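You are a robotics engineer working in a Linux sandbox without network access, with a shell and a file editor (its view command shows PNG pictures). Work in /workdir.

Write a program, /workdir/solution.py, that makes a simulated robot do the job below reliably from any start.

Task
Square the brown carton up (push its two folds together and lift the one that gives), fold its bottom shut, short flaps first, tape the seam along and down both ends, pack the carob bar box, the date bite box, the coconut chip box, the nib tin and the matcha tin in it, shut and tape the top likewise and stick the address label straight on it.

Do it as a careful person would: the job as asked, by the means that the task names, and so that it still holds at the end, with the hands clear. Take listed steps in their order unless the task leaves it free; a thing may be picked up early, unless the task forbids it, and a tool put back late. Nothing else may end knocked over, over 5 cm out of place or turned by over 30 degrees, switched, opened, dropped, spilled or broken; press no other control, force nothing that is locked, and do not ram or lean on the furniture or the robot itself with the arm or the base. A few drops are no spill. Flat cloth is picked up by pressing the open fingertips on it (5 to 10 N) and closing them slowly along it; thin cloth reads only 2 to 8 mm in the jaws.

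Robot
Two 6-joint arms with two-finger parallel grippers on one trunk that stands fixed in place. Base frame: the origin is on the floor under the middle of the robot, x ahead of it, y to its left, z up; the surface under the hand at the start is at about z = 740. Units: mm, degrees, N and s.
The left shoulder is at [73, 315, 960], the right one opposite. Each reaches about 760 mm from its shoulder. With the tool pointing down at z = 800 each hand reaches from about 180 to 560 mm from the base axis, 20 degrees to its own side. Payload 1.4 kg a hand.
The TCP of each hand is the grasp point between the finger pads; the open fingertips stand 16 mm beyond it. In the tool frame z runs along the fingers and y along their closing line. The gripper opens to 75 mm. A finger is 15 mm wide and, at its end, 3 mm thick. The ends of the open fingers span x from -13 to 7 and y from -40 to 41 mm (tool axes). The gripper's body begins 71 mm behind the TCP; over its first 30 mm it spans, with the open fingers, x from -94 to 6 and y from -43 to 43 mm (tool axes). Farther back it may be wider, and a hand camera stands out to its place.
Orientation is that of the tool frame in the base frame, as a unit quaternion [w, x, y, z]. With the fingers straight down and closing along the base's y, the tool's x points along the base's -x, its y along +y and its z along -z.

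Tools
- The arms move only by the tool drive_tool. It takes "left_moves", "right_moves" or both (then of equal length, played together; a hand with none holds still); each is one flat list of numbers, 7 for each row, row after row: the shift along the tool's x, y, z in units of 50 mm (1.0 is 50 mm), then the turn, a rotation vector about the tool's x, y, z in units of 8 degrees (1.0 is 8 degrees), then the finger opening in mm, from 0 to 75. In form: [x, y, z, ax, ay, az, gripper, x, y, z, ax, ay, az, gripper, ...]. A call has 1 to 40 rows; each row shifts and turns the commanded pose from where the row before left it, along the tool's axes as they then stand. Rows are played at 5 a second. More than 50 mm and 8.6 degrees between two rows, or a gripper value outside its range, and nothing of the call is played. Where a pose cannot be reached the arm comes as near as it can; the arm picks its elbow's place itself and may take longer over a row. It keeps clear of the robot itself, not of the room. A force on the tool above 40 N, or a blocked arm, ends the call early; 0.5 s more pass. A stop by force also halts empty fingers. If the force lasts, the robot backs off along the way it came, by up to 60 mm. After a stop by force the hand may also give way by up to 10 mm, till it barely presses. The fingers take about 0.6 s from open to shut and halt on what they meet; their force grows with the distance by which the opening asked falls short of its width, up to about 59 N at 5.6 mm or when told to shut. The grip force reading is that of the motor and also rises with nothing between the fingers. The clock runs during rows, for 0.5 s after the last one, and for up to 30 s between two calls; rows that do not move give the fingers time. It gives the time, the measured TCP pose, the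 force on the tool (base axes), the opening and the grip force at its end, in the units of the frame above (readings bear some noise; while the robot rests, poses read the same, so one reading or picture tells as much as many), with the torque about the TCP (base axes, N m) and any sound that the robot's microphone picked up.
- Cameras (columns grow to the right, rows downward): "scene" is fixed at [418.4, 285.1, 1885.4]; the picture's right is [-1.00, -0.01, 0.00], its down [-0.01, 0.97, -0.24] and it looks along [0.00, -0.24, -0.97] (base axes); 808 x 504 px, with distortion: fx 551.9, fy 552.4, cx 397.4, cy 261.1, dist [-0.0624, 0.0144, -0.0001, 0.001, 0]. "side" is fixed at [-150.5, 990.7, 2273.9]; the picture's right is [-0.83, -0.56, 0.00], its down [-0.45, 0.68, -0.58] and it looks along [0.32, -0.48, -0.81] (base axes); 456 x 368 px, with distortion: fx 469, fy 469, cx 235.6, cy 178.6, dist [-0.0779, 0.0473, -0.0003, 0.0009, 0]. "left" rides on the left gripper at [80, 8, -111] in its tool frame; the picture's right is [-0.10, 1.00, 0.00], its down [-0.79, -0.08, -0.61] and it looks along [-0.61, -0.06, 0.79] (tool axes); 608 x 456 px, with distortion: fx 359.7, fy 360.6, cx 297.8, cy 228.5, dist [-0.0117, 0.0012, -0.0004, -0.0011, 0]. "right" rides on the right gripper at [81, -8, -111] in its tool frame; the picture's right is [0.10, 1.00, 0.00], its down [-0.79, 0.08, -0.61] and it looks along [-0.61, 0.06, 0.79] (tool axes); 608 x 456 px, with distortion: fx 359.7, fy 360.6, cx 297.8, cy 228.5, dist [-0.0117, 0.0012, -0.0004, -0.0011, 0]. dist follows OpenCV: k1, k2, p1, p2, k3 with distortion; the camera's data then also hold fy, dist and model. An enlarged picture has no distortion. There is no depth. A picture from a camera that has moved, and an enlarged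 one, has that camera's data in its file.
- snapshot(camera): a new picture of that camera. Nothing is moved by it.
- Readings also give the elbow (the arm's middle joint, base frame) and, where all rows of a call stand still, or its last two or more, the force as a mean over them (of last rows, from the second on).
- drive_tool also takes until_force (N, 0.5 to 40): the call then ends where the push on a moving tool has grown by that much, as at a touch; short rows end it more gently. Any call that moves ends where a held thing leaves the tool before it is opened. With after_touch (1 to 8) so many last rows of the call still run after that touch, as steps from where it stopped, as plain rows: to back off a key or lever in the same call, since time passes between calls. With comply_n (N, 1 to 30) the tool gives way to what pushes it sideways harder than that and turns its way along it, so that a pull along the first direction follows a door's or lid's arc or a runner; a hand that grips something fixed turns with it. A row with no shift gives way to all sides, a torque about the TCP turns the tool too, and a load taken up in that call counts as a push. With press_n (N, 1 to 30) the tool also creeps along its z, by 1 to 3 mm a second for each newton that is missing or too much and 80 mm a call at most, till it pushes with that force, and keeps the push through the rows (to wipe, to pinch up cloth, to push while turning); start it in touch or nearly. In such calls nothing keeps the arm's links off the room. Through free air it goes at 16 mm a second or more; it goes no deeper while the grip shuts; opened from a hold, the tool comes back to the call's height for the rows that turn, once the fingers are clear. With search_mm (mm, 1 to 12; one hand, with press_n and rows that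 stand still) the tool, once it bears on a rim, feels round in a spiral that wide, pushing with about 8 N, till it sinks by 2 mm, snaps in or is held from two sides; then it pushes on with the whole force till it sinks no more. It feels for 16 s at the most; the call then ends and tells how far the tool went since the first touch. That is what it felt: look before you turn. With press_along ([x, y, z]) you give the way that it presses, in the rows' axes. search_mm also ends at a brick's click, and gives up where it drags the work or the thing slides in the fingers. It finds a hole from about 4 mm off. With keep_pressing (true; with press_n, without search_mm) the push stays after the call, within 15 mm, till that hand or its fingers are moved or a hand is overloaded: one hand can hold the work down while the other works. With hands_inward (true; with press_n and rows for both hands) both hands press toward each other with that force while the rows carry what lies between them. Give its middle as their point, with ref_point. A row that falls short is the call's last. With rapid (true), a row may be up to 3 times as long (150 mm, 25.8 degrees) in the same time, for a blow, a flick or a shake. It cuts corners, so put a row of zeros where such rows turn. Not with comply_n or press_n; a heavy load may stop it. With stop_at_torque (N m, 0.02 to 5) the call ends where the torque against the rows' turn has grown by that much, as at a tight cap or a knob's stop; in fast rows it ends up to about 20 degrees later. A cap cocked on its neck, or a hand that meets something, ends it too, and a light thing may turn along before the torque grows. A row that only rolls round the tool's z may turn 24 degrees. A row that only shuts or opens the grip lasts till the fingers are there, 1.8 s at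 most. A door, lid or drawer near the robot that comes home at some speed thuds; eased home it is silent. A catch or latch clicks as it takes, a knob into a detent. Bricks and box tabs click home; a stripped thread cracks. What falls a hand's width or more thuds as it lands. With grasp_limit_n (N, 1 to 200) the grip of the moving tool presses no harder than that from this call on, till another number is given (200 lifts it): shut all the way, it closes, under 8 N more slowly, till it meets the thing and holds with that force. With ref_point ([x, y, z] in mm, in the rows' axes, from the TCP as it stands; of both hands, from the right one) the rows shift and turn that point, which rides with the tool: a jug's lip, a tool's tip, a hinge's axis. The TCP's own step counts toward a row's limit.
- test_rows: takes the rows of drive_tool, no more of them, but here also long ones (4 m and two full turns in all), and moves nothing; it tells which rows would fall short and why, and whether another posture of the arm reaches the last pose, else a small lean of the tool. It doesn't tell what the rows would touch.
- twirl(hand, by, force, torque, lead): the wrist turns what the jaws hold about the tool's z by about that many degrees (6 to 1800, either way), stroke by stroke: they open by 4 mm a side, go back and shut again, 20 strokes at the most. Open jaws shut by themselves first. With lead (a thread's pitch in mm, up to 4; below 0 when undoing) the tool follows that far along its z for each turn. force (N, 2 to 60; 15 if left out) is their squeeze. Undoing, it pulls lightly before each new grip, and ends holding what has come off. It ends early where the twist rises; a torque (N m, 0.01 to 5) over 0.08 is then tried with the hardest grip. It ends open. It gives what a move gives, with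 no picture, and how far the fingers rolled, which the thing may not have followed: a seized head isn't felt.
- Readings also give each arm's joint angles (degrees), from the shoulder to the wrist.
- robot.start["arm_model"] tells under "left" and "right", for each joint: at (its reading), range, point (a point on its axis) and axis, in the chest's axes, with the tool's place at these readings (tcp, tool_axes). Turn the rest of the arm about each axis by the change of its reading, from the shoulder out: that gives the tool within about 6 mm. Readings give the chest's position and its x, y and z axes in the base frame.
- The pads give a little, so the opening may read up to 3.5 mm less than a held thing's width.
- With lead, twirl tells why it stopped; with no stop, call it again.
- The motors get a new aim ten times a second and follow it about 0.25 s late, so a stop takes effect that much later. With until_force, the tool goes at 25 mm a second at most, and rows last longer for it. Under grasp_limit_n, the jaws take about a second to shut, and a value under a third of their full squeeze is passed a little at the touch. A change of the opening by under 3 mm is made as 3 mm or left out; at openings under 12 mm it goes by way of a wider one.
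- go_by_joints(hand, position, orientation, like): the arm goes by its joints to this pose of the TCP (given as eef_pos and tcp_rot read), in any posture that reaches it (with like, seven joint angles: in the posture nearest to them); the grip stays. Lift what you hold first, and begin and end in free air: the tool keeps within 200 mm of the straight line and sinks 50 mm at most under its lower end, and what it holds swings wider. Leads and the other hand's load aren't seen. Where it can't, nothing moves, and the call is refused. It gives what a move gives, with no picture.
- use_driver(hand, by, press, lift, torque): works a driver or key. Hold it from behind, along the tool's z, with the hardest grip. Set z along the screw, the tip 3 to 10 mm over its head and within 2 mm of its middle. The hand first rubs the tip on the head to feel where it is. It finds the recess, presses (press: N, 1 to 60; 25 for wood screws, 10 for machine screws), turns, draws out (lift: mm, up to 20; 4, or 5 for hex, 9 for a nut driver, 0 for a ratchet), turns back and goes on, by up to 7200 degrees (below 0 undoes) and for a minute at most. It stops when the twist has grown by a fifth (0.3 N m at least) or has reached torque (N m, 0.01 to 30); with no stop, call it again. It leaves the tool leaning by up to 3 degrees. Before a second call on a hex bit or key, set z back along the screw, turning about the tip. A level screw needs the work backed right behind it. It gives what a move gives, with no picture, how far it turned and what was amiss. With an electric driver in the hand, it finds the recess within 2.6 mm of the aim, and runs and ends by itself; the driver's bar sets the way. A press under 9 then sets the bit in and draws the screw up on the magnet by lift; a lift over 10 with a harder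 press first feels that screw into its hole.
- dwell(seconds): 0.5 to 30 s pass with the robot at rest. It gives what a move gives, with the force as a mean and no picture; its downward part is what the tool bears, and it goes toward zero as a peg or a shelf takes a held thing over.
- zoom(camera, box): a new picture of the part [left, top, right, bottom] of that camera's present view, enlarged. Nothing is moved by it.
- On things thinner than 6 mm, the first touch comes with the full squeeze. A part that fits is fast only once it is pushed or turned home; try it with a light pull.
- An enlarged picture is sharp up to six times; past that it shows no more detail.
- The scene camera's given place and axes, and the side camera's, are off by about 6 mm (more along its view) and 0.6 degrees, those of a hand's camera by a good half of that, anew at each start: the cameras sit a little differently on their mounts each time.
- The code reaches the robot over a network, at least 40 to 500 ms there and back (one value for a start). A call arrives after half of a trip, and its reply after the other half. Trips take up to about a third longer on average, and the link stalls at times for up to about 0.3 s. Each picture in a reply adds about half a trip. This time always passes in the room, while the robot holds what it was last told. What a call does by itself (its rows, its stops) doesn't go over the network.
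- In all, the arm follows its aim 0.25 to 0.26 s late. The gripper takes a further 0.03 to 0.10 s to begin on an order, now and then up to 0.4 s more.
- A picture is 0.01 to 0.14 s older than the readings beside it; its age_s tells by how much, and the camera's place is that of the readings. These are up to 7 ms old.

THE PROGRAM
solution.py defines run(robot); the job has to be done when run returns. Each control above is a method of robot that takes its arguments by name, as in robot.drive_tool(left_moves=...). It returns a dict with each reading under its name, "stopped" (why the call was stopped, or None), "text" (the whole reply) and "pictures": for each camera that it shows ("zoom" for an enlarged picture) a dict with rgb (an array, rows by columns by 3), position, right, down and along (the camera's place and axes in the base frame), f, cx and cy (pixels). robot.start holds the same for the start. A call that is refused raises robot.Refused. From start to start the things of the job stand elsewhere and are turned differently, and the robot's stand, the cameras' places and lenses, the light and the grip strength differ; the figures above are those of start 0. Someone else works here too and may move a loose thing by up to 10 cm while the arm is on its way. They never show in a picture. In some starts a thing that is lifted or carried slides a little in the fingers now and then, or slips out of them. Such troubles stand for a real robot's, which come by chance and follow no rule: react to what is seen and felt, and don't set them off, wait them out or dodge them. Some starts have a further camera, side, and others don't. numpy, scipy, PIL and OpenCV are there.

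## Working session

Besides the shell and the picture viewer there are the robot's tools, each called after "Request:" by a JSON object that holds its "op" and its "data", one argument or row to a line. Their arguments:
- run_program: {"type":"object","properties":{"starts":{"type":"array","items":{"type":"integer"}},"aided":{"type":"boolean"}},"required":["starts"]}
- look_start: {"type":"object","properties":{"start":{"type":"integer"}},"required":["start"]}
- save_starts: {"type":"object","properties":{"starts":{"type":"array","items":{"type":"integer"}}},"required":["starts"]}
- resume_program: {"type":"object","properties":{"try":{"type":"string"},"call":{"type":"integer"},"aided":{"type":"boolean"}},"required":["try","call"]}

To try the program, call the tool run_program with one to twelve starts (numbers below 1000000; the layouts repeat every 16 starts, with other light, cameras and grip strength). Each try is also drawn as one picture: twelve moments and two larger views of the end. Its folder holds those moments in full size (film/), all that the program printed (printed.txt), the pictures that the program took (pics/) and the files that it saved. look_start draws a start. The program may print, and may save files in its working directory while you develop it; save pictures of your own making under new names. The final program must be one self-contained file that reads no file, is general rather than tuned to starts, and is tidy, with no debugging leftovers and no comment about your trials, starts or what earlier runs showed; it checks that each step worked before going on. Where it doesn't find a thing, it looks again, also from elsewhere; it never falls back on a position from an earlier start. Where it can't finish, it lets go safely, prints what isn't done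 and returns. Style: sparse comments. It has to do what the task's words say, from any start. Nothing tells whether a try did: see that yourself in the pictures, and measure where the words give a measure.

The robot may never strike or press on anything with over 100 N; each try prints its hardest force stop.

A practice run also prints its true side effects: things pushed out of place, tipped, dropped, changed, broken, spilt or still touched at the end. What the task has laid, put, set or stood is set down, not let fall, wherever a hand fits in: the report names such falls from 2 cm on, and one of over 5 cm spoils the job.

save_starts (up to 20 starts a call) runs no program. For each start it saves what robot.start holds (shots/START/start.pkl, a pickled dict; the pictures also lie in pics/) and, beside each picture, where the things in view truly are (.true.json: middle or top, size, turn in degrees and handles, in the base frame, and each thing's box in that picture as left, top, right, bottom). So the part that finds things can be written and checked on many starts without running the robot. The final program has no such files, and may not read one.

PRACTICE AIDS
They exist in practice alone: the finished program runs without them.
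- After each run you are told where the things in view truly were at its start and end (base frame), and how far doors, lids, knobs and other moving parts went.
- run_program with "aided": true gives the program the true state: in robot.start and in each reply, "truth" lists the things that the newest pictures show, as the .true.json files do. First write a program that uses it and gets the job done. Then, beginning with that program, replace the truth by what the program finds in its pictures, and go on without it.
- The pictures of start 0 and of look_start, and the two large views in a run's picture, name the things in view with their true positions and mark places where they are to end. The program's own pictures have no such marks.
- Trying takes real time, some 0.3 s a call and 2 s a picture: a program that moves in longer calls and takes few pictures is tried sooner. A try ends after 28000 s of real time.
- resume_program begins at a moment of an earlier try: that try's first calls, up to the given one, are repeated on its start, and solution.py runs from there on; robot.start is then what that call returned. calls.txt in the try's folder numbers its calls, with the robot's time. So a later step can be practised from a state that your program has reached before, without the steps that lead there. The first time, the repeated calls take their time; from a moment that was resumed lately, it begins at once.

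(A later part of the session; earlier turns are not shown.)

```bash
cd /workdir; cat src/c2_eyes.py
```

```text
TALL, SHORT = 179.0, 106.0  # height of the shut end, bottom up and bottom down
BOARD, FEEDER = 8, 75
# Width, length and height of the goods, and their hues
GOODS = {"carob bar box": ((50, 120, 32), -90), "date bite box": ((48, 95, 36), 14), "coconut chip box": ((45, 90, 36), 132),
         "nib tin": ((54, 54, 38), -36), "matcha tin": ((54, 54, 38), 72)}
RED = -38
PLATFORM = block((-86, 163), (-440, 440), (808, 858))  # the arms stand on it
GUN = Pattern([drum(37, 8.5, 36, [57]), block((-152, -23), (-28.5, -6.5), (22, 52))])
GUN_BOARD = Pattern([block((-165, 165), (-85, 85), [BOARD])], border=10)
TRAY = Pattern([block((-150, 150), (-95, 95), [BOARD])], border=10)  # the board under the goods
SLOTS = Pattern([block((51 * s, 122 * s), (-3, 3), [12]) for s in (1, -1)])


def good_pattern(name):
    w, l, h = GOODS[name][0]
    zs = (BOARD + 4, BOARD + h)
    if w == l:
        return Pattern([drum(0, 0, w / 2, zs)], [drum(0, 0, 0.41 * w, zs[1:])])
    return Pattern([block((-w / 2, w / 2), (-l / 2, l / 2), zs)], [block((-0.3 * w, 0.3 * w), (-0.43 * l, 0.43 * l), zs[1:])])


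def see_good(view, name, guess, radius):
    """Of the two ways round, the one is given that suits the left wrist."""
    (w, l, _), hue = GOODS[name]
    least = 0.8 * view.wood if 0 < hue < 30 else 0.15
    place, score = good_pattern(name).find(view, view.hue(hue, least), guess, radius, 0 if w == l else 90 if radius > 60 else 25)
    square = heading(place.origin - shoulder("left")) + 90
    yaw = square if w == l else square + wrap(place.yaw - square + 12, 180) - 12 if radius > 60 else place.yaw
    return Place(*place.origin[:2], yaw), score


def see_gun(view, guess, radius):
    place, score = GUN.find(view, view.hue(RED, 0.3), guess, radius, 180 if radius > 200 else 35)
    return Place(*place.origin[:2], wrap(place.yaw)), score


def see_board(view, pattern, guess, radius):
    """Only what lies within the table's outline counts, as a board may overhang a floor that is as grey."""
    wood = cv2.morphologyEx(view.brown.astype(np.uint8), cv2.MORPH_OPEN, np.ones((9, 9)))
    if wood.any():
        view.open *= cv2.fillConvexPoly(np.zeros_like(wood), cv2.convexHull(cv2.findNonZero(wood)), 1)
    return pattern.find(view, 1 - view.brown.astype(np.float32), guess, radius, 20)


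def see_label(view, guess, radius, height=FEEDER):
    """The label's x points from its overhanging end to the feeder."""
    light = cv2.morphologyEx(view.colour[..., 0], cv2.MORPH_CLOSE, np.ones((int(4 * view.scale(guess.origin)) | 1,) * 2))
    level = np.median(light[view.brown]) if view.brown.any() else np.median(light)
    white = np.clip((light - level + 0.5) / 0.6, 0, 1) * np.clip((0.8 * view.wood - np.abs(view.colour[..., 1])) / 0.12, 0, 1)
    pattern = Pattern([block((-57, 57), (-38, 38), [height])], border=12)
    place, score = pattern.find(view, white.astype(np.float32), guess, radius, 90 if radius > 60 else 20)
    away = heading(place.origin - shoulder("right"))
    return Place(*place.origin[:2], wrap(place.yaw - away, 180) + away), score


def fit_flat(view, guess, radius, degrees, scaled=False):
    """Place of the flat carton, how well it shows, and by what share it looks too large."""
    def model(n):
        return guess.at(n[0], n[1], 0) + FLAT_ENDS * (1 + n[3] / 100) @ rz(guess.yaw + n[2]).T

    scale, n = view.scale(guess.origin), np.zeros(4)
    coarse = Match(view, model, FLAT_WIDTHS, n, int(scale * (1.5 * radius + 5 * degrees)) + 8)
    n = coarse.best(grid((radius, 2), (radius, 2), (degrees, 0.7), (0, 1)), 2 * scale)
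    for sigmas in ((4, 3, 3, 2), (2, 1.5, 1.5)):
        n = n + Match(view, model, FLAT_WIDTHS, n, 12).refine(V(20, 20, 5, 2 if scaled else 0.01), n * V(0, 0, 0, 1), sigmas)
    return guess.moved(*n[:3]), Match(view, model, FLAT_WIDTHS, n, 6).score(), n[3] / 100


def find_flat(view, guess, radius):
    light, size = view.colour[..., 0], int(12 * view.scale(guess.origin)) | 1
    dark = cv2.morphologyEx(light, cv2.MORPH_BLACKHAT, np.ones((size, size)))
    among_card = cv2.blur(view.brown.astype(np.float32), (3 * size, 3 * size)) > 0.6
    slots = SLOTS.find(view, np.clip(dark / 0.8, 0, 1) * among_card, guess, radius, 90)[0]
    place, score, _ = max((fit_flat(view, slots.moved(yaw=turn).moved(y=40), 10, 2) for turn in (0, 180)), key=lambda fit: fit[1])
    return Place(*place.origin[:2], wrap(place.yaw)), score


def outline(face):
    return [(a, b, 0) for a, b in zip(face, np.roll(face, -1, 0))]


def standing(top, shear, angles):
    """Faces and lines of the standing carton; the flaps are the far and near long ones, then the left and right short ones."""
    faces, lines = [], []
    for (out, half, wide, hinge), angle in zip(((V(1, 0, 0), 77, 107, 2), (V(-1, 0, 0), 77, 107, 2),
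                                               (V(0, 1, 0), 112, 72, 5.7), (V(0, -1, 0), 112, 72, 5.7)), angles):
        across, foot, edge = np.cross(UP, out), out * (half + 1), out * half + UP * (top - hinge)
        tip = edge + 75 * (np.cos(rad(angle)) * UP - np.sin(rad(angle)) * out)
        wall = V(*[foot + s * (wide + 6) * across + z * UP for s, z in ((-1, top - hinge), (-1, 0), (1, 0), (1, top - hinge))])
        flap = V(edge - wide * across, tip - wide * across, tip + wide * across, edge + wide * across)
        faces += [wall, flap]
        lines += outline(wall)[1:] + outline(flap)[:3]
    skew = V((1, np.sin(rad(shear)), 0), (0, 1, 0), (0, 0, 1))
    ends, widths = pieces(lines)
    return V(*faces) @ skew, ends @ skew, widths


def shut(top, shear):
    """Faces and lines of the carton with its upper end shut."""
    ring = V((78, 113, 0), (-78, 113, 0), (-78, -113, 0), (78, -113, 0)) @ V((1, np.sin(rad(shear)), 0), (0, 1, 0), (0, 0, 1))
    lid = ring + (top - 1) * UP
    walls = [V(a, b, b + (top - 1) * UP, a + (top - 1) * UP) for a, b in zip(ring, np.roll(ring, -1, 0))]
    return V(lid, *walls), *pieces([line for wall in walls for line in outline(wall)[:3]])


def lying(angle):
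    """Faces and lines of the opened carton that lies on a long wall."""
    rise = 150 * V(0, -np.cos(rad(angle)), np.sin(rad(angle))) + 3.5 * UP
    ring, x = [V(0, 111, 0), V(0, -111, 0), V(0, -111, 0) + rise, V(0, 111, 0) + rise], V(1, 0, 0)
    faces = V(*[(a - 124 * x, a + 124 * x, b + 124 * x, b - 124 * x) for a, b in zip(ring, np.roll(ring, -1, 0))])
    lines = []
    for s in (1, -1):
        lines += [(rise + a, rise + b, width) for a, b, width in (
            (V(126 * s, -107, 0), V(126 * s, 107, 0), 0), (V(50.7 * s, -107, 0), V(50.7 * s, 107, 0), 3),
            (V(-50, 111 * s, 0), V(50, 111 * s, 0), 0), (V(51, 107 * s, 0), V(126, 107 * s, 0), 0),
            (V(-51, 107 * s, 0), V(-126, 107 * s, 0), 0))]
        lines += [(V(-124, 112 * s, 1), V(124, 112 * s, 1), 0), (V(126 * s, -107, 2), V(126 * s, 107, 2), 0)]
        lines += [(V(122 * s, y, 3), V(122 * s, y, -6) + rise, 0) for y in (111, -111)]
    return faces, *pieces(lines)


def unhidden(eye, points, faces):
    ray = eye - points
    ray /= np.linalg.norm(ray, axis=1)[:, None]
    shown = np.ones(len(points), bool)
    for corner, u, _, v in faces:
        normal = np.cross(u - corner, v - corner)
        distance = (corner - points) @ normal / (ray @ normal + 1e-9)
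        hit = (points + distance[:, None] * ray - corner) @ np.linalg.pinv(V(u - corner, v - corner))
        shown &= ~((distance > 8) & np.all((hit > 0) & (hit < 1), 1))
    return shown


class Solid:
    """Fits a carton to a view. Its numbers are x, y and yaw from the guess, then those of its shape."""

    def __init__(self, view, shape, guess, numbers):
        self.view, self.shape, self.guess, self.start = view, shape, guess, np.r_[0, 0, 0, numbers].astype(float)
        self.n, self.scale = self.start.copy(), view.scale(guess.origin + 100 * UP)

    def placed(self, n):
        place = self.guess.moved(*n[:3])
        faces, ends, widths = self.shape(*n[3:])
        return place.origin + faces @ place.axes.T, place.origin + ends @ place.axes.T, widths

    def match(self, n, mm):
        faces, ends, widths = self.placed(n)
        shown = unhidden(self.view.position, ends.mean(1), faces)
        return Match(self.view, lambda m: self.placed(m)[1], widths, n, int(mm * self.scale) + 4, shown)

    def locate(self, radius, degrees):
        changes = grid((radius, 3), (radius, 3), (degrees, 1.5))
        changes = np.c_[changes, np.zeros((len(changes), len(self.n) - 3))]
        self.n += self.match(self.n, 1.5 * radius + 2.5 * degrees).best(changes, 3 * self.scale)

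    def scan(self, i, values):
        """Tries the values for one number, with a slight liking for the expected one."""
        def worth(value):
            match = self.match(np.where(np.arange(len(self.n)) == i, value, self.n), 3)
            moving = np.abs(match.slope[:, i]) > 0
            share = (match.strength[moving].max(1).sum() + 2) / (match.seen[moving].max(1).sum() + 3)
            return share - min(0.09, 0.003 * abs(value - self.start[i]))

        self.n[i] = max(values, key=worth)

    def refine(self, spread):
        for sigmas in ((3, 2.5, 2), (2, 1.5, 1.5)):
            self.n += self.match(self.n, 8).refine(np.r_[8, 8, 3, spread], 0 * self.n, V(*sigmas) * self.scale)
        return self.guess.moved(*self.n[:3]), self.match(self.n, 3).score()


def fit_tube(view, guess, radius):
    solid = Solid(view, lying, guess, [90])
    solid.locate(radius, 15)
    place, score = solid.refine([4])
    return (place, solid.n[3]), score


def fit_box(view, guess, radius, top, likely):
    """Begins with the likely flaps, and with other shapes and turns only if they fit badly."""
    flaps = likely[0]
    least = np.where(np.min(likely, 0) > V(180, 180, 45, 45), 42, -18)  # a short flap that has been folded stays so
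    shapes = [[0, *angles] for angles in likely] + [[-7, *flaps], [7, *flaps], [0, *flaps[:2], 0, 0], [0, 0, 0, 55, 55], [-20, 0, 0, 0, 0]]
    turns = (0, 36, -36, 72, -72)
    starts = [(0, shape) for shape in shapes] if radius < 100 else [(a, shape) for shape in shapes[:2] for a in turns]
    fits = []
    for turn, shape in starts:
        solid = Solid(view, lambda shear, *angles: standing(top, shear, angles), guess.moved(yaw=turn), shape)
        solid.locate(radius, 18)
        for stage in range(3):
            for i in range(4, 8) if stage else ():
                solid.scan(i, np.arange(least[i - 4], 91, 6))
            solid.refine([3, 3, 3, 3, 3])
            solid.locate(6, 3)
            place, score = solid.refine([3, 4, 4, 4, 4])
            surprise = np.minimum(np.abs(solid.n[4:] - flaps), 40).sum()
            fits.append(((place, solid.n[3], solid.n[4:].copy()), score - 0.0005 * surprise))
        if max(score for _, score in fits) > 0.845:
            break
    return max(fits, key=lambda fit: fit[1])


def fit_shut(view, guess, radius, top):
    fits = []
    for shear in (0, -4, 4):
        solid = Solid(view, lambda shear: shut(top, shear), guess, [shear])
        solid.locate(radius, 18)
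        fits.append(solid.refine([2]))
    return max(fits, key=lambda fit: fit[1])


def tape_share(view, box, top):
    """Along what share of the seam tape shows: a band that is unlike the card beside it, and no dark gap."""
    spots = V(*[[box.at(x, y, top) for x in (-55, -48, -8, -4, 0, 4, 8, 48, 55)] for y in range(-96, 97, 4)])
    pixels = view.project(spots)
    colour, seen = view.sample(view.colour, pixels), view.sample(view.open, pixels).min(1) > 0.5
    change = colour[:, 2:7] - np.median(colour[:, [0, 1, 7, 8]], axis=1)[:, None]
    taped = (np.linalg.norm(change.mean(1) * V(0.6, 1, 1), axis=1) > 0.045) & (change[..., 0].min(1) > -0.4)
    taped &= np.abs(colour[:, 1, 0] - colour[:, 7, 0]) < 0.2
    return taped[seen].sum() / max(seen.sum(), 25)


def sight_flat(view, flat):
    """Finds the flat carton in a hand's picture; gives its points, and the picture's lines that they lie on."""
    ends = flat.origin + FLAT_ENDS @ flat.axes.T

    def model(n):
        return view.position + ((ends - view.position) @ view.axes - n[3:]) @ from_rotvec(n[:3]) @ view.axes.T

    n, still = np.zeros(6), (0, 1)
    n += Match(view, model, FLAT_WIDTHS, n, 90).best(grid((11, 0.5), (11, 0.5), (9, 1), still, still, still), 3)
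    n += Match(view, model, FLAT_WIDTHS, n, 30).best(grid((1.5, 0.3), (1.5, 0.3), (2, 0.5), still, still, (24, 4)), 2)
    rough = np.r_[n[:3], 0, 0, 0]
    for sigmas in ((6, 5, 4, 4, 3), (4, 3, 2.5, 2, 2), (2, 2, 1.5, 1.5)):
        n += Match(view, model, FLAT_WIDTHS, n, 16).refine(V(3, 3, 3, 15, 15, 15), n - rough, sigmas)
    match = Match(view, model, FLAT_WIDTHS, n, 8)
    offset, trust = match.targets(np.zeros(6), 1.5)
    if match.score() > 0.52 and trust.sum() > 15:
        return ends.mean(1), match.middle + offset[:, None] * match.normal, match.normal * np.sqrt(trust)[:, None]


def fit_build(hand, sightings):
    """The arm's build that explains the sightings (joints, view, points, pixels, normals); drops those that stay far off."""
    def errors(numbers):
        build = Build(hand, numbers)
        for q, view, points, pixels, normals in sightings:
            view.position, view.axes = build.camera(q, *view.given)
            yield np.sum((view.project(points) - pixels) * normals, 1)

    while len(sightings) >= 4:
        fit = least_squares(lambda x: np.concatenate([*errors(x), 3 * x / Build.SPREAD]), np.zeros(18), loss="soft_l1",
                            f_scale=1.5, x_scale=Build.SPREAD, max_nfev=30)
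        misfit = [np.linalg.norm(error) / np.linalg.norm(sighting[4]) for error, sighting in zip(errors(fit.x), sightings)]
        if max(misfit) < 2.5:
            return Build(hand, fit.x)
        del sightings[np.argmax(misfit)]
    return Build(hand)


def vantages(hand, target, count):
    """Postures, as different as can be, in which the hand's camera looks at the target."""
    rng, found = np.random.default_rng(0), []
    for yaw, pitch, lean, roll, distance in rng.uniform((-135, -15, -30, -60, 240), (135, 40, 30, 60, 340), (1500, 5)):
        R = rz(yaw) @ ry(-pitch) @ rx(lean) @ DOWN @ rz(roll)
        p = target - R @ (V(80, 8 * SIDE[hand], -111) + distance * V(-0.39, 0, 0.92))
        q, room = ik(hand, p, R)
        if room > 12 and 865 < p[2] < 970 and 230 < p[0] < 510 and -130 < p[1] * SIDE[hand] < 330 and links(hand, q)[3][2] > 950:
            found.append((p, R, q * V(2, 1, 1, 1, 1, 0.6)))
    chosen = found[:1]
    while len(chosen) < min(count, len(found)):
        chosen.append(max(found, key=lambda a: min(np.linalg.norm(a[2] - b[2]) for b in chosen)))
    return [(p, R, 75) for p, R, q in sorted(chosen, key=lambda a: a[2][5])]


def rim(xs, ys):
    corners = V((xs[0], ys[0]), (xs[1], ys[0]), (xs[1], ys[1]), (xs[0], ys[1]))
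    return np.vstack([np.linspace(a, b, 16, endpoint=False) for a, b, _ in outline(corners)])


FLAT_RIM = rim((-125, 125), (-183, 183))


class Room:
    """The bare table, from a view in which the carton still lies flat."""
    CENTRE, HALF, STEP = V(450, -100, TABLE + 3), 700, 3

    def __init__(self, view, flat):
        brown, known = view.plan(view.brown.astype(np.float32), self.CENTRE, self.HALF, self.STEP)
        bare = ((brown > 0.5) & (known > 0.5)).astype(np.uint8)
        carton = cv2.fillConvexPoly(np.zeros_like(bare), cv2.convexHull(self.cells(flat.origin + FLAT_ENDS[:, 0] @ flat.axes.T)), 1)
        carton = cv2.dilate(carton, np.ones((3, 3)))
        parts = ndimage.label(cv2.morphologyEx(bare | carton, cv2.MORPH_OPEN, np.ones((4, 4))))[0]
        bare = parts == parts[tuple(self.cells(flat.origin)[::-1])]
        wood = cv2.morphologyEx((bare & (carton == 0)).astype(np.uint8), cv2.MORPH_OPEN, np.ones((4, 4)))
        table = cv2.fillConvexPoly(np.zeros_like(carton), cv2.convexHull(cv2.findNonZero(wood)), 1)
        self.inland = (ndimage.distance_transform_edt(table) - ndimage.distance_transform_edt(1 - table)) * self.STEP
        self.beyond = ndimage.binary_opening((table == 0) & (known > 0.5), np.ones((6, 6)))
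        taken = ndimage.binary_opening(~bare & (self.inland > 12) & (known > 0.5), np.ones((5, 5)))
        self.space = (ndimage.distance_transform_edt(~taken) - ndimage.distance_transform_edt(taken)) * self.STEP

    def cells(self, points):
        n = self.HALF // self.STEP
        return np.clip(np.round((points[..., :2] - self.CENTRE[:2]) / self.STEP) + n, 0, 2 * n).astype(np.int32)

    def least(self, chart, places, points):
        """Least value of the chart under the points, for each place (x, y, yaw)."""
        x, y, yaw = np.moveaxis(places[..., None], -2, 0)
        spots = x + 1j * y + np.exp(1j * rad(yaw)) * (points @ [1, 1j])
        cells = self.cells(np.stack([spots.real, spots.imag], -1))
        return chart[cells[..., 1], cells[..., 0]].min(-1)

    def inside(self, point):
        return self.inland[tuple(self.cells(point)[::-1])]

    def off_edge(self, point, mm):
        """False if the table is seen to end within so many millimetres to the right of a point; a wall may stand there."""
        return not self.beyond[tuple(self.cells(point - V(0, mm, 0))[::-1])]

    def slack(self, middles):
        """By how many millimetres the flat carton, with its middle at these places, lies well enough to be squared."""
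        yaw = middles[..., 2]
        x, y = middles[..., 0] - 75 * np.sin(rad(yaw)), middles[..., 1] + 75 * np.cos(rad(yaw))
        return np.min([self.least(self.space, middles, FLAT_RIM) - 2, self.least(self.space, middles, rim((-12, 12), (-204, 204))) - 5,
                       self.least(self.inland, middles, rim((-60, 60), (-215, 215))),
                       x - 358, 450 - x, y + 150, 100 - y, (492 + 1.9 * yaw - x - 0.9 * y) / 1.3,
                       3 * (yaw + 10 - np.maximum(y - 30, 0) / 8), 3 * (20 - yaw)], 0)

    def next_slide(self, middle):
        """End of the next straight slide on the way to a good place; None if there is no way."""
        here = middle.numbers()
        ticks = [np.arange(low, high, step) + (at - low) % step for low, high, step, at in
                 zip((250, -330, -130), (560, 110, 130), (8, 8, 4), here)]
        places = np.stack(np.meshgrid(*ticks, indexing="ij"), -1)
        slack = np.stack([self.slack(part) for part in places])
        clearance = np.stack([self.least(self.space, part, FLAT_RIM) for part in places])
        overhang = np.stack([np.maximum(50 - self.least(self.inland, part, np.zeros((1, 2))), 0) for part in places])
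        toll, cost = 1 + np.maximum(10 - clearance, 0) ** 2 / 12 + overhang, 3 * np.maximum(18 - slack, 0) + 1e4 * (slack < 0)
        for _ in range(70):
            cost = np.minimum(cost, ndimage.minimum_filter(cost, 3, mode="nearest") + toll)
        at, steps = np.array([np.argmin(np.abs(t - v)) for t, v in zip(ticks, here)]), grid(*[(1, 1)] * 3)
        if cost[tuple(at)] > 1e4:
            return None
        path = []
        while not path or cost[path[-1]] < 3 * max(18 - slack[path[-1]], 0) + 1e4 * (slack[path[-1]] < 0):
            near = np.clip(at + steps, 0, V(*cost.shape) - 1).astype(int)
            at = near[np.argmin(cost[tuple(near.T)] + 0.01 * np.abs(steps).sum(1))]
            path.append(tuple(at))
        if min(clearance[cell] for cell in path) < min(clearance[path[0]], 0) - 5:
            return None
        for i, end in reversed(list(enumerate(path))):
            allowed = min(8, *(clearance[cell] for cell in path[:i + 1])) - 3
            line = np.linspace(here, places[end], 12)[1:]
            if i < 2 or (abs(line[-1, 2] - here[2]) <= 40 and self.least(self.space, line, FLAT_RIM).min() >= allowed):
                return Place(*places[end])

    def nearest(self, wish, points):
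        """The place near the wished one at which the points have room."""
        places = wish.numbers() + grid((45, 3), (60, 3), (0, 1))
        shortfall = np.maximum(22 - self.least(self.space, places, points), 0)
        return Place(*places[np.argmin(4 * shortfall + np.linalg.norm(places - wish.numbers(), axis=1))])


class Eyes:
    def __init__(self, arms):
        self.arms = arms
        pictures = arms.robot.start.get("pictures", {})
        self.fixed = {name: View(pictures[name]) for name in ("scene", "side") if name in pictures}
        self.shift, self.missed = {name: np.zeros(3) for name in self.fixed}, None

    def look(self, camera, around=None, radius=0):
        arms, box = self.arms, None
        if around is not None:
            whole = self.fixed[camera]
            centre, half = whole.project(around - self.shift[camera]), radius * whole.scale(around)
            half = np.minimum(half * whole.size / whole.size[1], whole.size / 2)
            centre = np.clip(centre, half, whole.size - half)
            box = [int(v) for v in (*(centre - half), *(centre + half))]
        reply = arms.call("zoom", camera=camera, box=box) if box else arms.call("snapshot", camera=camera)
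        view = View(reply["pictures"]["zoom" if box else camera])
        if camera in SIDE:
            view.position, view.axes = arms.build[camera].camera(arms.joints(camera), *view.given)
        else:
            view.position = view.position + self.shift[camera]
            view.hide(PLATFORM)
        for h in SIDE:
            view.cover(arms.build[h].links(arms.joints(h)), arms.width(h), own=h == camera)
        return view

    def from_hand(self, target):
        """A view of the target from the nearer hand, held high."""
        hand = "left" if target[1] > 0 else "right"
        away, poses = heading(target - shoulder(hand)), []
        for r, swing, pitch, roll in grid((30, 30), (20, 20), (20, 5), (100, 25)) + V(270, 0, 20, 0):
            p, R = shoulder(hand) + rz(away + swing) @ V(r, 0, 60), rz(away + swing) @ ry(-pitch) @ DOWN @ rz(roll)
            off_centre = np.linalg.norm(unit((target - p) @ R - V(80, 0, -111)) - V(-0.39, 0, 0.92))
            poses.append((off_centre + (300 - r + 2 * abs(swing) + abs(roll)) / 1500 + (ik(hand, p, R)[1] < 2), p, R))
        self.arms.go(hand, (*min(poses, key=lambda pose: pose[0])[1:], None), by_joints=True, hold=4)
        view = self.look(hand)
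        self.arms.park(hand)
        return view

    def seek(self, what, see, around, size, radius, least):
        """Looks for a thing near where it should be, then farther afield and from elsewhere."""
        wide = max(radius, 130)
        for camera, r in (("scene", radius), *((camera, wide) for camera in self.fixed), (None, wide)):
            view = self.look(camera, around, size + r) if camera else self.from_hand(around)
            found, score = see(view, r)
            self.arms.job.saw(what, camera, view, found, score, least)
            if score > least:
                return found
        raise Trouble(f"the {what} was not found")

    def below(self, hand, see, guess, least):
        """Where a hand that is about to take a thing sees it. Missed twice in one place, it is only hard to see from there."""
        view = self.look(hand)
        found, score = see(view, guess, 45)
        self.arms.job.saw("below", hand, view, found, score, least, guess)
        if score > least:
            return found
        missed, self.missed = self.missed, guess
        if missed and missed.near(guess, 15, 360):
            return guess
        raise Trouble("it is not where it was")

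    def clear_the_view(self):
        """Chooses resting places from which the arms hide little of the table."""
        eye = self.fixed["scene"].position
        table = block(np.linspace(220, 640, 8), np.linspace(-570, 420, 16), (TABLE + 30,))
        points = np.vstack([table, block(np.linspace(270, 560, 6), np.linspace(-170, 150, 6), (TABLE + 250,))])
        rays = (points - eye) / np.linalg.norm(points - eye, axis=1)[:, None]
        for h, s in SIDE.items():
            def hidden(pose):
                centres, radii = zip(*spheres(links(h, ik(h, *pose)[0])))
                return (np.linalg.norm(np.cross((centres - eye)[:, None], rays), axis=2) < V(*radii)[:, None] + 15).any(0).sum()

            places = [(a, shoulder(h) + rz(s * a) @ V(r, 0, 60)) for r in (235, 195, 160) for a in (12, 30, 50, 70)]
            poses = [(p, rz(s * a) @ ry(-15) @ DOWN) for a, p in places if p[1] > -445]
            self.arms.rest[h] = min(poses, key=hidden)

    def flat(self, guess, radius=30):
        return self.seek("flat carton", lambda view, r: find_flat(view, guess.moved(y=-40), r), guess.at(0, -75, 10), 190, radius, 0.58)

    def first_flat(self):
        """Finds the carton; its size tells how far off the cameras are, and the scene camera sets the frame for all."""
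        flat = self.flat(self.flat(Place(420, -20, 0), 330))
        for camera in self.fixed:
            view = self.look(camera, flat.at(0, -75, 10), 230)
            seen, score, excess = fit_flat(view, flat, 45, 2, scaled=True)
            if score > 0.58:
                self.shift[camera] += excess * (seen.origin - view.position) + flat.origin - seen.origin
        return flat

    def calibrate(self, hand, flat):
        """Learns the arm's build from what its camera sees of the flat carton."""
        arms, shots = self.arms, []
        for pose in vantages(hand, np.maximum(flat.at(0, -75, 10), V(290, -400, 0)), 10):
            arms.go(hand, pose, by_joints=True, speed=45, spin=8, hold=3)
            shots.append((arms.joints(hand), self.look(hand)))
        arms.park(hand)
        for _ in range(2):
            for q, view in shots:
                view.position, view.axes = arms.build[hand].camera(q, *view.given)
            sightings = [(q, view, *lines) for q, view in shots if (lines := sight_flat(view, flat))]
            arms.build[hand] = fit_build(hand, sightings)
            self.arms.job.note("build", hand, len(sightings), arms.build[hand].numbers)
        arms.by_joints(hand, *arms.rest[hand])
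        return len(sightings) >= 6

    def tube(self, guess):
        return self.seek("opened carton", lambda view, r: fit_tube(view, guess, r), guess.at(0, 0, 90), 160, 45, 0.6)

    def box(self, guess, top, likely):
        """Place of the standing carton, how far it is out of square, and the angles of its flaps."""
        return self.seek("carton", lambda view, r: fit_box(view, guess, r, top, likely), guess.at(0, 0, 0.7 * top), 145, 42, 0.74)

    def taped(self, guess, top):
        """Place of the shut carton, or None if no tape shows along its seam."""
        def see(view, radius):
            box, score = fit_shut(view, guess, radius, top)
            return (box, tape_share(view, box, top)), score

        box, share = self.seek("shut carton", see, guess.at(0, 0, 0.7 * top), 145, 42, 0.68)
        return box if share > 0.8 else None

    def gun(self, guess, radius=40):
        try:
            return self.seek("tape gun", lambda view, r: see_gun(view, guess, r), guess.at(0, 0, 50), 150, radius, 0.55)
        except Trouble:
            if radius > 200:
                raise
            return self.gun(self.gun(guess, 330))

    def board(self, pattern, guess):
        return self.seek("grey board", lambda view, r: see_board(view, pattern, guess, r), guess.at(0, 0, BOARD), 170, 80, 0.5)

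    def good(self, name, guess, radius=70):
        return self.seek(name, lambda view, r: see_good(view, name, guess, r), guess.at(0, 0, 40), 60, radius, 0.5)

    def label(self, guess, radius=70, height=FEEDER):
        return self.seek("address label", lambda view, r: see_label(view, guess, r, height), guess.at(0, 0, height), 70, radius, 0.6)

    def label_gone(self, place):
        view = self.look("scene", place.at(0, 0, FEEDER), 110)
        found, score = see_label(view, place, 20)
        self.arms.job.saw("address label", "scene", view, found, score, 0.5)
        return score < 0.5
```

```bash
cd /workdir; sed -n 1,520p src/d_steps.py
```

```text
FOLD_AT = Place(388, -8, 13)  # both hands reach the short flaps here
TAPE_AT = Place(445, -20, 60)  # here the gun passes the holding arm
ASIDE = Place(325, -100, 13), Place(428, -90, 53)  # the same, where the goods had to make way
ROLLER, ROLL = V(141.5, -50.5, 0), V(37, 8.5, 0)  # in the gun's frame
GUN_Z = 37
TURN_GRIP, TAPE_GRIP = V(-52, -17.5, 0), V(-38, -17.5, 0)
TAPE_HAND = ry(-10) @ DOWN @ rz(180)
CLAMP_HAND = {"left": rz(210) @ ry(-60) @ DOWN @ rz(-45), "right": rz(15) @ ry(-55) @ DOWN @ rz(100)}
# Where each good goes in the carton (across, along, underside), and the hand's pitch as it takes and leaves it
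STOW = {"carob bar box": (33, -30, 8, 14, 14), "date bite box": (-33, -30, 8, 14, 14),
        "coconut chip box": (-31, -28, 44, 14, 14), "nib tin": (31, -57, 40, 20, 24), "matcha tin": (31, 1, 40, 16, 5)}
LABEL_HAND, LABEL_X = ry(-63) @ DOWN @ rz(-90), -29
PAD = 7  # from a fingertip's middle to what it touches
FLAP_END = 90, 60  # place and pitch of a pinch that keeps the hand clear of the other flaps
FOLDED = 33  # a flap that has been folded springs back no farther
HOLD = 21  # N with which the left hand keeps the carton down


def along_seam(pitch, lean=0):
    """Fingers closing across the seam, pointing away from its near end and, by lean, to the near side."""
    return rz(-90) @ rx(-lean) @ ry(-pitch) @ DOWN


def on_flap(half, angle, r, off):
    """Outward and upward place of a point that stands off a flap's outer face."""
    a = rad(angle)
    return half - r * np.sin(a) + off * np.cos(a), r * np.cos(a) + off * np.sin(a)


def drawn_in(hand, p, R, opening=None):
    """The waypoint, moved toward the shoulder till it is within reach."""
    way = (shoulder(hand) - p) * V(1, 1, 0)
    return next(((p + k * way, R, opening) for k in np.linspace(0, 0.4, 21) if ik(hand, p + k * way, R)[1] > 3), (p, R, opening))


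def poking(hand, tip):
    """Waypoint of shut fingertips at a point, leaning the more the farther out it is."""
    far = tip - shoulder(hand)
    R = rz(heading(far)) @ ry(-np.interp(np.hypot(*far[:2]), [400, 540], [12, 26])) @ DOWN
    return tip - 16 * R[:, 2], R, 0


def off_platform(p, R):
    """How far the gripper's body stays from the robot's platform."""
    points = p + block(np.linspace(-94, 6, 6), (-43, 43), (-71, -100)) @ R.T
    return np.linalg.norm(points - np.clip(points, PLATFORM[0], PLATFORM[-1]), axis=1).min()


def miss(place, goal):
    return np.linalg.norm(place.origin - goal.origin) + 1.5 * abs(place.yaw - goal.yaw)


def shoves(board, pattern):
    """Pushes on a board's edges at which a fingertip does not slip: where the board ends, the spot, its normal, the way."""
    for turn in (0, 90, 180, 270):
        frame, (depth, width) = board.moved(yaw=turn), np.abs(pattern.solids[0][0] @ rz(turn))[:2]
        for lever, slant, by in grid((0.8, 0.2), (48, 12), (45, 15)) + V(0, 0, 60):
            arm, way = frame.axes @ V(-depth, lever * width, 0), rz(frame.yaw + slant) @ V(by, 0, 0)
            spin = np.cross(arm, way) / (95 ** 2 + arm @ arm)
            shift = way - np.cross(spin, arm)
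            if abs(wrap(heading(shift) - frame.yaw)) < 28:
                yield Place(*(board.origin + shift)[:2], board.yaw + deg(spin[2])), board.origin + arm, frame.axes[:, 0], way


class Job:
    def __init__(self, robot):
        self.arms = Arms(robot)
        self.eyes = Eyes(self.arms)
        self.top, self.flaps = TALL, np.zeros(4)
        self.gun = self.board_home = self.tray_home = None
        self.gun_held, self.goods = False, {}

    def calibrate(self, *hands):
        for _ in range(3):
            learnt = all(self.eyes.calibrate(h, self.box) for h in hands)
            self.box, before = self.eyes.flat(self.box), self.box
            if learnt and self.box.near(before, 3, 1):
                return
        raise Trouble("the hands' cameras did not see the carton well")

    def see_goods(self, near):
        """Also gives the place of the board under them."""
        for i, name in enumerate(GOODS):
            rough = self.eyes.good(name, near, 220 if i else 300)
            near = self.goods[name] = self.eyes.good(name, rough, 20)
        carob, _, coconut, *_ = (good.origin for good in self.goods.values())
        return Place(*carob[:2], heading(coconut - carob)).moved(x=110)

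    def look_round(self):
        self.eyes.clear_the_view()
        self.arms.park()
        self.box = self.eyes.first_flat()
        self.tray = self.see_goods(Place(400, 200, 90))

    def survey(self):
        self.look_round()
        right_side, places = self.tray.moved(y=-670), (FOLD_AT, TAPE_AT)
        if self.tray.near(TAPE_AT, 130, 360):
            self.clear_the_middle()
            self.draw_out()
            places = ASIDE
        self.take_stock(right_side, places)

    def take_stock(self, right_side, places):
        eyes = self.eyes
        self.calibrate(*SIDE)
        self.room = Room(eyes.look("scene"), self.box)
        walls = rim((-80, 80), (-114, 114))
        self.fold_at = self.room.nearest(places[0], walls)
        self.tape_at = self.room.nearest(places[1], np.vstack([walls, rim((-25, 25), (-195, 0))]))
        self.gun = self.gun_home = eyes.gun(eyes.gun(right_side.moved(x=-20), 330))
        self.label = eyes.label(eyes.label(Place(*self.gun.origin[:2], right_side.yaw).moved(x=180), 330))
        self.note("places", self.fold_at, self.tape_at, self.arms.rest["left"][0], self.arms.rest["right"][0])

    def clear_the_middle(self):
        """Pushes the goods' board from where the hands have to work to the table's near left corner."""
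        home = self.tray_home = self.eyes.board(TRAY, self.tray)
        self.calibrate("right")
        self.room = Room(self.eyes.look("scene"), self.box)
        x, y = (max(by for by in range(0, 145, 3) if not by or self.room.inside(home.at(*by * way)) > spare)
                for way, spare in ((V(-1, 0, 0), 38), (V(0, 1, 0), 48)))
        self.note("corner", x, y)
        self.tray = self.move_board("right", TRAY, home, home.moved(x=45 - x))
        self.tray = self.move_board("right", TRAY, self.tray, home.moved(-x, y, 32))
        self.see_goods(self.tray)

    def draw_out(self):
        """Draws the flat carton out from under the robot's platform."""
        for _ in range(4):
            self.box = self.eyes.flat(self.box, 80)
            middle = self.box.moved(y=-75)
            if middle.origin[0] > 300:
                return
            end = Place(*ASIDE[0].at(0, -90, 0)[:2], middle.yaw)
            self.attempt(self.slide, middle, end, {"right": 125 * unit(end.origin - middle.origin)})
            self.box = middle.towards(end, 0.7).moved(y=75)
        raise Trouble("the flat carton would not come out")

    def withdraw(self):
        """Lets go of the carton and takes the hands out of the way."""
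        arms = self.arms
        arms.untrim()
        for h in SIDE:
            p, R = arms.pose(h)
            if np.linalg.norm(p - arms.rest[h][0]) > 60:
                with suppress(Trouble):
                    arms.go(h, (p, R, max(arms.grip[h], 30)), push=FREE[h], speed=99, spin=20, hold=3)
                    back = p - 55 * R[:, 2] + 15 * UP
                    arms.go(h, (back, R, None), (V(*back[:2], max(back[2], TABLE + self.top + 95)), R, None), speed=15, hold=0)
        arms.park()

    def attempt(self, action, *arguments):
        """Tells whether the action ran to its end; if it did not, the hands are taken away."""
        try:
            action(*arguments)
            return True
        except Trouble as trouble:
            self.note("FAILED", action.__name__, str(trouble)[:90])
            self.withdraw()
            return False

    def see_box(self, guess=None, flaps=None):
        """The flaps are taken to stand as expected, or else as they last did."""
        likely = [self.flaps] if flaps is None else [V(*flaps), self.flaps]
        self.box, self.shear, self.flaps = self.eyes.box(guess or self.box, self.top, likely)

    def slide(self, start, end, spots):
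        """Slides the flat carton's middle from start to end under fingertips that stand off it by spots."""
        arms = self.arms

        def tips(k, up):
            middle, turn = start.towards(end, k).at(0, 0, 9 + up), rz((k - 0.5) * (end.yaw - start.yaw))
            return {h: poking(h, middle + turn @ spot) for h, spot in spots.items()}

        arms.move(**both(tips(0, 110)), by_joints=True, hold=0)
        arms.move(**both(tips(0, 25)), hold=0)
        arms.move(**both(tips(0, 3)), speed=6, hold=0)
        arms.move(push={h: -4 * UP for h in spots})
        way = {h: tips(1, 0)[h][0] - tips(0, 0)[h][0] for h in spots}
        push = {h: 3 * w / max(np.linalg.norm(w), 10) - 3.5 * UP for h, w in way.items()}
        arms.move(**both(*[tips(k, 3) for k in np.linspace(0, 1, 7)[1:]]), speed=7, push=push, hold=3)
        for _ in range(2):
            for h in spots:
                arms.trim(h, [UP], 0.8)
            arms.move(push=push)
        self.note("slide lag", *[arms.aim[h][0] - arms.pose(h)[0] for h in spots])
        arms.untrim()
        arms.move(push=FREE)
        arms.move(**both(tips(1, 25), tips(1, 110)), speed=20, hold=0)
        arms.park()

    def shove(self, hand, spot, normal, way, z):
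        """Pushes on a board's edge. The fingertips slide on the table or, beyond its edge, keep the height z."""
        arms, start = self.arms, spot - 20 * normal
        z, held = (-2, [UP]) if self.room.inside(start) > 15 else (z, [])
        arms.go(hand, poking(hand, start + 110 * UP), by_joints=True, hold=0)
        arms.go(hand, poking(hand, start + 20 * UP), speed=15)
        arms.settle(hand)
        arms.go(hand, poking(hand, start + z * UP), speed=4)
        for k in np.linspace(0, 1, int(np.linalg.norm(way) / 25) + 2):
            arms.trim(hand, held, 0.6)
            arms.go(hand, poking(hand, spot - PAD * normal + k * way + z * UP), speed=4, push=5 * k ** 0.2 * unit(way))
            self.note("shove", arms.aim[hand][0] - arms.pose(hand)[0], arms.tip(hand), arms.now[hand + "_wrist_force"])
            if np.linalg.norm(arms.aim[hand][0] - arms.pose(hand)[0]) > 25:
                break
        arms.untrim(hand)
        back = arms.tip(hand) - 15 * normal
        arms.go(hand, poking(hand, back + 8 * UP), poking(hand, back + 110 * UP), speed=10, hold=0, push=FREE[hand])
        arms.park(hand)

    def move_board(self, hand, pattern, board, goal):
        """Gives the place that the board has got to."""
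        def cost(shove):
            end, spot, normal, way = shove
            start = spot - 20 * normal
            on_card = np.all(np.abs(self.box.moved(y=-75).local(start))[:2] < (135, 195))
            awkward = any(p[0] < 275 or np.linalg.norm((p - shoulder(hand))[:2]) > 565 for p in (start, spot + way))
            return miss(end, goal) + 25 * on_card + 500 * awkward

        for z in (5, 3, 7) * 3:
            board = self.eyes.board(pattern, board)
            end, *push = min(shoves(board, pattern), key=cost)
            self.note("plan", board, end, goal, *push)
            if miss(board, goal) < 14 or miss(end, goal) > miss(board, goal) - 7:
                break
            self.attempt(self.shove, hand, *push, z)
            board = board.towards(end, 0.7)
        if not board.near(goal, 35, 18):
            raise Trouble("a board would not move")
        return board

    def move_gun_board(self, goal):
        self.board = self.move_board("right", GUN_BOARD, self.board, goal)
        self.gun = self.eyes.gun(self.board.moved(yaw=10))

    def make_room(self):
        if self.board_home:
            raise Trouble("there is no room to square the carton")
        self.board = self.board_home = self.eyes.board(GUN_BOARD, self.gun.moved(yaw=-10))
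        self.move_gun_board(self.board.moved(y=-70))
        self.box = self.eyes.flat(self.box)
        self.room = Room(self.eyes.look("scene"), self.box)

    def board_back(self):
        if self.board_home:
            self.move_gun_board(self.board_home)

    def lay_out(self):
        """Slides the flat carton to where it can be squared. If it is cramped, the gun's board makes way."""
        for _ in range(12):
            middle = self.box.moved(y=-75)
            if self.room.slack(middle.numbers()) >= 0:
                return
            end = self.room.next_slide(middle)
            if end is None:
                self.make_room()
                continue
            self.note("slide", end.moved(y=75))
            self.attempt(self.slide, middle, end, {h: V(0, 95 * s, 0) for h, s in SIDE.items()})
            self.box = self.eyes.flat(middle.towards(end, 0.7).moved(y=75), 60)
        raise Trouble("the flat carton would not slide into place")

    def raise_fold(self, lean, rise, force):
        """Pushes the folds together and swings the one that rises over, a little past square."""
        arms, flat = self.arms, self.box
        C = flat.axes

        def folds(gap, z):
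            return {"left": flat.tip(0, 115 + gap, z[0], rx(-22) @ rz(25) @ ry(-10) @ DOWN, 0),
                    "right": flat.tip(0, -265 - gap, z[1], rx(-lean) @ rz(-25 * (lean < 0)) @ ry(-10) @ DOWN, 0)}

        def squeeze(left, down, right):
            return {"left": C @ V(0, -left, -down), "right": C @ V(0, right, 0)}

        def backstop(t):
            k = np.clip((t - 24) / 48, 0, 1)
            return flat.tip(0, 115, floor[0], rx(-22 - 13 * k) @ rz(25 - 25 * k) @ ry(-10) @ DOWN)

        def lifter(t):
            slant = np.interp(t, [39, 72, 102], [8, 20, 12])
            over = rx(-max(slant, t - 90)) @ UP * np.clip((t - 15) * 0.7, 0, 20)
            return flat.tip(*V(0, -113, floor[1]) + rx(-t) @ V(0, -150, 0) - over, rx(-slant) @ ry(-10 - t / 9) @ DOWN)

        def swing(start, end, force, hold=0):
            ts = np.linspace(start, end, abs(end - start) // 3 + 1)[1:]
            diagonal = unit(V(0, 220 + 150 * np.cos(rad(end)), -150 * np.sin(rad(end))))
            arms.move(left=[backstop(t) for t in ts], right=[lifter(t) for t in ts], hold=hold,
                      push={"left": C @ V(0, -0.7 * force, -5), "right": force * C @ diagonal})

        arms.move(**both(folds(12, (150, 150))), by_joints=True, hold=0)
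        arms.move(**both(folds(12, (22, 22))))
        arms.move(**both(folds(12, (-3, -3))), speed=4)
        floor = V(*[arms.tip(h)[2] - TABLE for h in SIDE])
        z = floor + V(0, rise)
        arms.move(**both(folds(12, z)), speed=3)
        arms.move(**both(folds(0, z)), speed=4, push=squeeze(4, 3, 3))
        arms.move(hold=3, push=squeeze(12, 6, 13))
        self.note("folds", floor, *[flat.local(arms.tip(h)) for h in SIDE])
        if np.linalg.norm(arms.tip("left") - arms.tip("right")) < 352:
            raise Trouble("a finger slipped over the fold")
        arms.move(**both(folds(0, z + V(0, 8))), speed=2, hold=3, ramp=6, push=squeeze(0.86 * force, 0.37 * force, force))
        self.note("squeezed", *[flat.local(arms.tip(h)) for h in SIDE], *[arms.now[h + "_wrist_force"] for h in SIDE])
        arms.go("right", folds(-3, z + V(0, 32))["right"], speed=3, hold=0)
        swing(15, 24, 10)
        swing(24, 51, 4)
        swing(51, 72, 3, 2)
        self.note("lag", (arms.aim["right"][0] - arms.pose("right")[0]) @ C)
        lag = (arms.aim["right"][0] - arms.pose("right")[0]) @ C[:, 1]
        if lag > 32:
            swing(72, 15, 3)
        if not 0 < lag < 32:
            raise Trouble("the fold did not rise")
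        swing(72, 114, 4)
        arms.shift("right", C @ V(0, 44, -32), speed=6)
        arms.dwell(12)
        self.note("over", *[flat.local(arms.tip(h)) for h in SIDE])
        p, stop = arms.aim["right"][0], backstop(114)[0]
        arms.go("right", (p + C @ V(0, -110, 50), None, None), (p + C @ V(0, -210, 60), None, None),
                speed=12, hold=0, push=FREE["right"])
        arms.move(push=FREE)
        arms.move(left=[(stop + C @ V(0, 20, 30), None, None), (stop + C @ V(0, 70, 170), None, None)],
                  right=[(p + C @ V(0, -220, 115), None, None)], hold=0)
        arms.park()

    def square(self):
        for way in ((-12, 5, 28), (-12, 4, 33), (10, 0, 30), (-12, 6, 35), (-12, 3, 30), (10, 1, 35), (-12, 7, 33), (-12, 5, 38)):
            self.lay_out()
            if self.attempt(self.raise_fold, *way):
                with suppress(Trouble):
                    self.box, angle = self.eyes.tube(self.box)
                    if abs(angle - 90) < 18:
                        break
            self.box = self.eyes.flat(self.box, 60)
        else:
            raise Trouble("the carton would not open")
        self.board_back()

    def shut_on(self, hand, what, least, most, limit=200):
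        self.arms.fingers(hand, 0, hold=3 if limit == 200 else 5, grasp_limit_n=limit)
        self.note(what, self.arms.width(hand))
        if not least < self.arms.width(hand) < most:
            raise Trouble(f"the {hand} hand missed the {what}")

    def swing_up(self, goal):
        """Lifts the lying carton by its upper bottom flap and stands it bottom up."""
        arms, tube = self.arms, self.box

        def hand(pitch):
            return ry(-pitch) @ DOWN @ rz(-90)

        def holding(x, z):
            return goal.tip(*V(x, 0, z) - 35 * hand(20)[:, 2], hand(20))

        A = hand(45)
        inward, across = A[:, 2], unit(V(1, 0, 1))
        edge = V(-125.5, 0, 155) + 40 * inward + 20 * across
        arms.go("right", tube.tip(*edge - 90 * inward + 40 * UP, A, 75), by_joints=True, hold=0)
        arms.go("right", tube.tip(*edge - 60 * inward, A), tube.tip(*edge, A), speed=15)
        arms.go("right", tube.tip(*edge + 72 * across, A), speed=12, hold=0)
        self.shut_on("right", "flap", 1.2, 8)
        arms.go("right", holding(-65, 245), speed=14, spin=4)
        arms.go("right", *[holding(228 * np.sin(rad(a)) - 75, 228 * np.cos(rad(a))) for a in (10, 20, 30, 41)], speed=12)
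        arms.fingers("right", 75)
        arms.shift("right", 10 * UP - 75 * arms.aim["right"][1][:, 2])
        arms.park()

    def stand(self):
        goal = self.fold_at.moved(x=5, y=-5, yaw=-2)
        for _ in range(4):
            done = self.attempt(self.swing_up, goal)
            if not done:
                with suppress(Trouble):
                    self.box = self.eyes.tube(self.box)[0]
                    continue
            with suppress(Trouble):
                return self.see_box(goal)
            self.box = self.eyes.tube(self.box)[0]
        raise Trouble("the carton would not stand up")

    def pinch(self, place, y, pitch, lean, r, opening=None):
        """The left hand's fingers astride the far long flap, r from its crease."""
        return place.tip(*V(76.7, y, self.top - 2) + ry(-lean) @ V(0, 0, r), along_seam(pitch, -lean), opening)

    def take_flap(self, y, pitch, lean, r):
        arms = self.arms
        arms.go("left", self.pinch(self.box, y + 25, pitch, lean, 112, 62), by_joints=True, hold=0)
        arms.go("left", self.pinch(self.box, y, pitch, lean, r, 62 if lean < 30 else 36), speed=12)
        arms.settle("left")
        self.shut_on("left", "flap", 1.2, 8)

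    def tow(self, goal, *hold):
        self.arms.go("left", *[self.pinch(self.box.towards(goal, k), *hold) for k in (0.25, 0.5, 0.75, 1)], speed=8, spin=3)
        self.arms.settle("left")
        self.box = goal

    def leave_flap(self, y, pitch, lean, r):
        self.arms.fingers("left", 40)
        self.arms.untrim("left")
        self.arms.go("left", self.pinch(self.box, y + 25, pitch, lean, 112), speed=12, hold=0)

    def drag(self, goal):
        hold = (40, 35, self.flaps[0], 45) if self.flaps[2] < 40 else (*FLAP_END, self.flaps[0], 45)
        self.take_flap(*hold)
        self.tow(goal, *hold)
        self.leave_flap(*hold)
        self.arms.park("left")

    def place(self, goal, mm=15, degrees=5):
        """Moves the open carton by its far long flap."""
        for i in range(4):
            if self.box.near(goal, mm + 4 * i, degrees + i):
                return
            self.attempt(self.drag, goal)
            self.see_box()
        if not self.box.near(goal, mm + 20, degrees + 6):
            raise Trouble("the carton would not move into place")

    def fold(self, fingers, half, hinge, end, start=0, brace=0):
        """Folds flaps inward under the given fingers, with a push that follows the angle and radius that they read.

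        The other hand, if one folds alone, holds against it and presses down by brace. Gives the way back.
        """
        arms, box = self.arms, self.box
        out = {h: SIDE[h] * (V(0, 1, 0) if half > 100 else V(1, 0, 0)) for h in fingers}

        def radius(a):
            return np.interp(a, [30, 90], [58, 50])

        def tips(a, away=0, up=0):
            x, z = on_flap(half, a, radius(a), PAD)
            return {h: box.tip(*spot + out[h] * (x + away) + UP * (hinge + z + up), attitude, grip)
                    for h, (spot, attitude, grip) in fingers.items()}

        arms.move(**both(tips(start, 22, 50)), by_joints=True, hold=0)
        arms.move(**both(tips(start, 22)), speed=10)
        arms.settle(*fingers)
        arms.move(**both(tips(start)), speed=10)
        force, angle, stalled = {h: V(2, 0) for h in fingers}, dict.fromkeys(fingers, start), 0
        while min(angle.values()) < end and stalled < 5:
            least = min(angle.values())
            goal = min(least + 14, end + 9)
            c, s = np.cos(rad(goal - 6)), np.sin(rad(goal - 6))
            push = {h: box.axes @ (f[0] * (-c * out[h] - s * UP) + f[1] * (c * UP - s * out[h])) for h, f in force.items()}
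            push.update({h: -sum(push.values()) * V(0.7, 0.7, 0) - brace * UP for h in SIDE if h not in fingers})
            arms.move(**both(tips(goal)), speed=8, hold=1, ramp=2, push=push)
            for h in fingers:
                p = box.local(arms.tip(h)) - fingers[h][0]
                x, z = half - p @ out[h], p[2] - hinge
                r = np.hypot(x, z)
                angle[h] = deg(np.arctan2(x, z) + np.arcsin(min(1, PAD / r)))
                force[h] = np.clip(force[h] + V((goal - angle[h] - 3) * 0.22, (radius(angle[h]) - r) * 0.2), [1, -5], [20, 6])
            self.note("fold", goal, angle, force)
            stalled = stalled + 1 if min(angle.values()) < least + 1.5 else 0
        return both(tips(end - 20, 0, 4), tips(45, 10, 20), tips(20, 10, 55))

    def leave_folds(self, way_back):
        self.arms.untrim()
        self.arms.move(**way_back, speed=15, hold=0, push=FREE)
        self.arms.park()

    def fold_short(self):
        """Two spread fingertips on each flap also keep the walls square."""
        fingers = {h: (V(0, 0, 0), rz(90 - 90 * s) @ along_seam(27), 52) for h, s in SIDE.items()}
        self.leave_folds(self.fold(fingers, 111.7, self.top - 5.7, 97))

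    def trap_short(self):
        """Presses the short flaps flat and, as they would spring back, bends the far long flap over their edges."""
        arms, box = self.arms, self.box

        def bridge(z):
            return box.tip(-14, 59, self.top + z, ry(-12) @ rz(6) @ along_seam(-39), 0)

        arms.go("right", bridge(105), by_joints=True, hold=0)
        arms.go("right", bridge(62), speed=15)
        arms.settle("right")
        arms.go("right", bridge(2), speed=8, push=-5 * UP, ramp=9)
        arms.settle("right")
        self.take_flap(*FLAP_END, self.flaps[0], 42)
        arms.go("left", *[self.pinch(box, *FLAP_END, lean, 42) for lean in (15, 28)], spin=4)
        arms.untrim("right")
        arms.go("right", bridge(40), speed=12, hold=0, push=FREE["right"])
        arms.shift("right", box.axes @ V(-10, -50, 70), hold=0)
        arms.park("right")

    def crease_far(self):
        """Bends the far long flap so far that, let go, it keeps the short ones down."""
        def lean_to(*leans, hold=0):
            self.arms.go("left", *[self.pinch(self.box, *FLAP_END, lean, 42) for lean in leans], spin=4, hold=hold)

        self.trap_short()
        lean_to(40, 50)
        self.tow(self.tape_at, *FLAP_END, 50, 42)
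        lean_to(60, 70, hold=20)
        lean_to(56, 42, 28, hold=2)
        self.leave_flap(*FLAP_END, 28, 42)
        self.arms.park("left")

    def fold_long(self):
        """The far flap goes first, against a brace on the near wall; pressed flat, it frees the near one of the short ones."""
        arms, (far, near) = self.arms, self.flaps[:2]

        def wall(away, up=0):
            return self.box.tip(-78.5 - PAD - away, 0, self.top - 28 + up, ry(-50) @ DOWN, 70)

        arms.go("right", wall(45, 70), by_joints=True, hold=0)
        arms.go("right", wall(18), speed=15)
        arms.settle("right")
        arms.go("right", wall(0), speed=6)
        way_back = self.fold({"left": (V(0, 0, 0), along_seam(27, 25), 0)}, 76.7, self.top - 2, 81, far - 3)
        arms.move(push={"left": -16 * UP, "right": FREE["right"]})
        arms.untrim("right")
        arms.go("right", wall(25), wall(30, 70), speed=15, hold=0)
        way_back.update(self.fold({"right": (V(0, 0, 0), ry(-43) @ DOWN, 70)}, 76.7, self.top - 2, 81, near, 16))
        self.leave_folds(way_back)

    def fold_flaps(self):
        """Folds the short flaps, then the long ones, going by what the flaps are seen to do."""
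        for _ in range(9):
```

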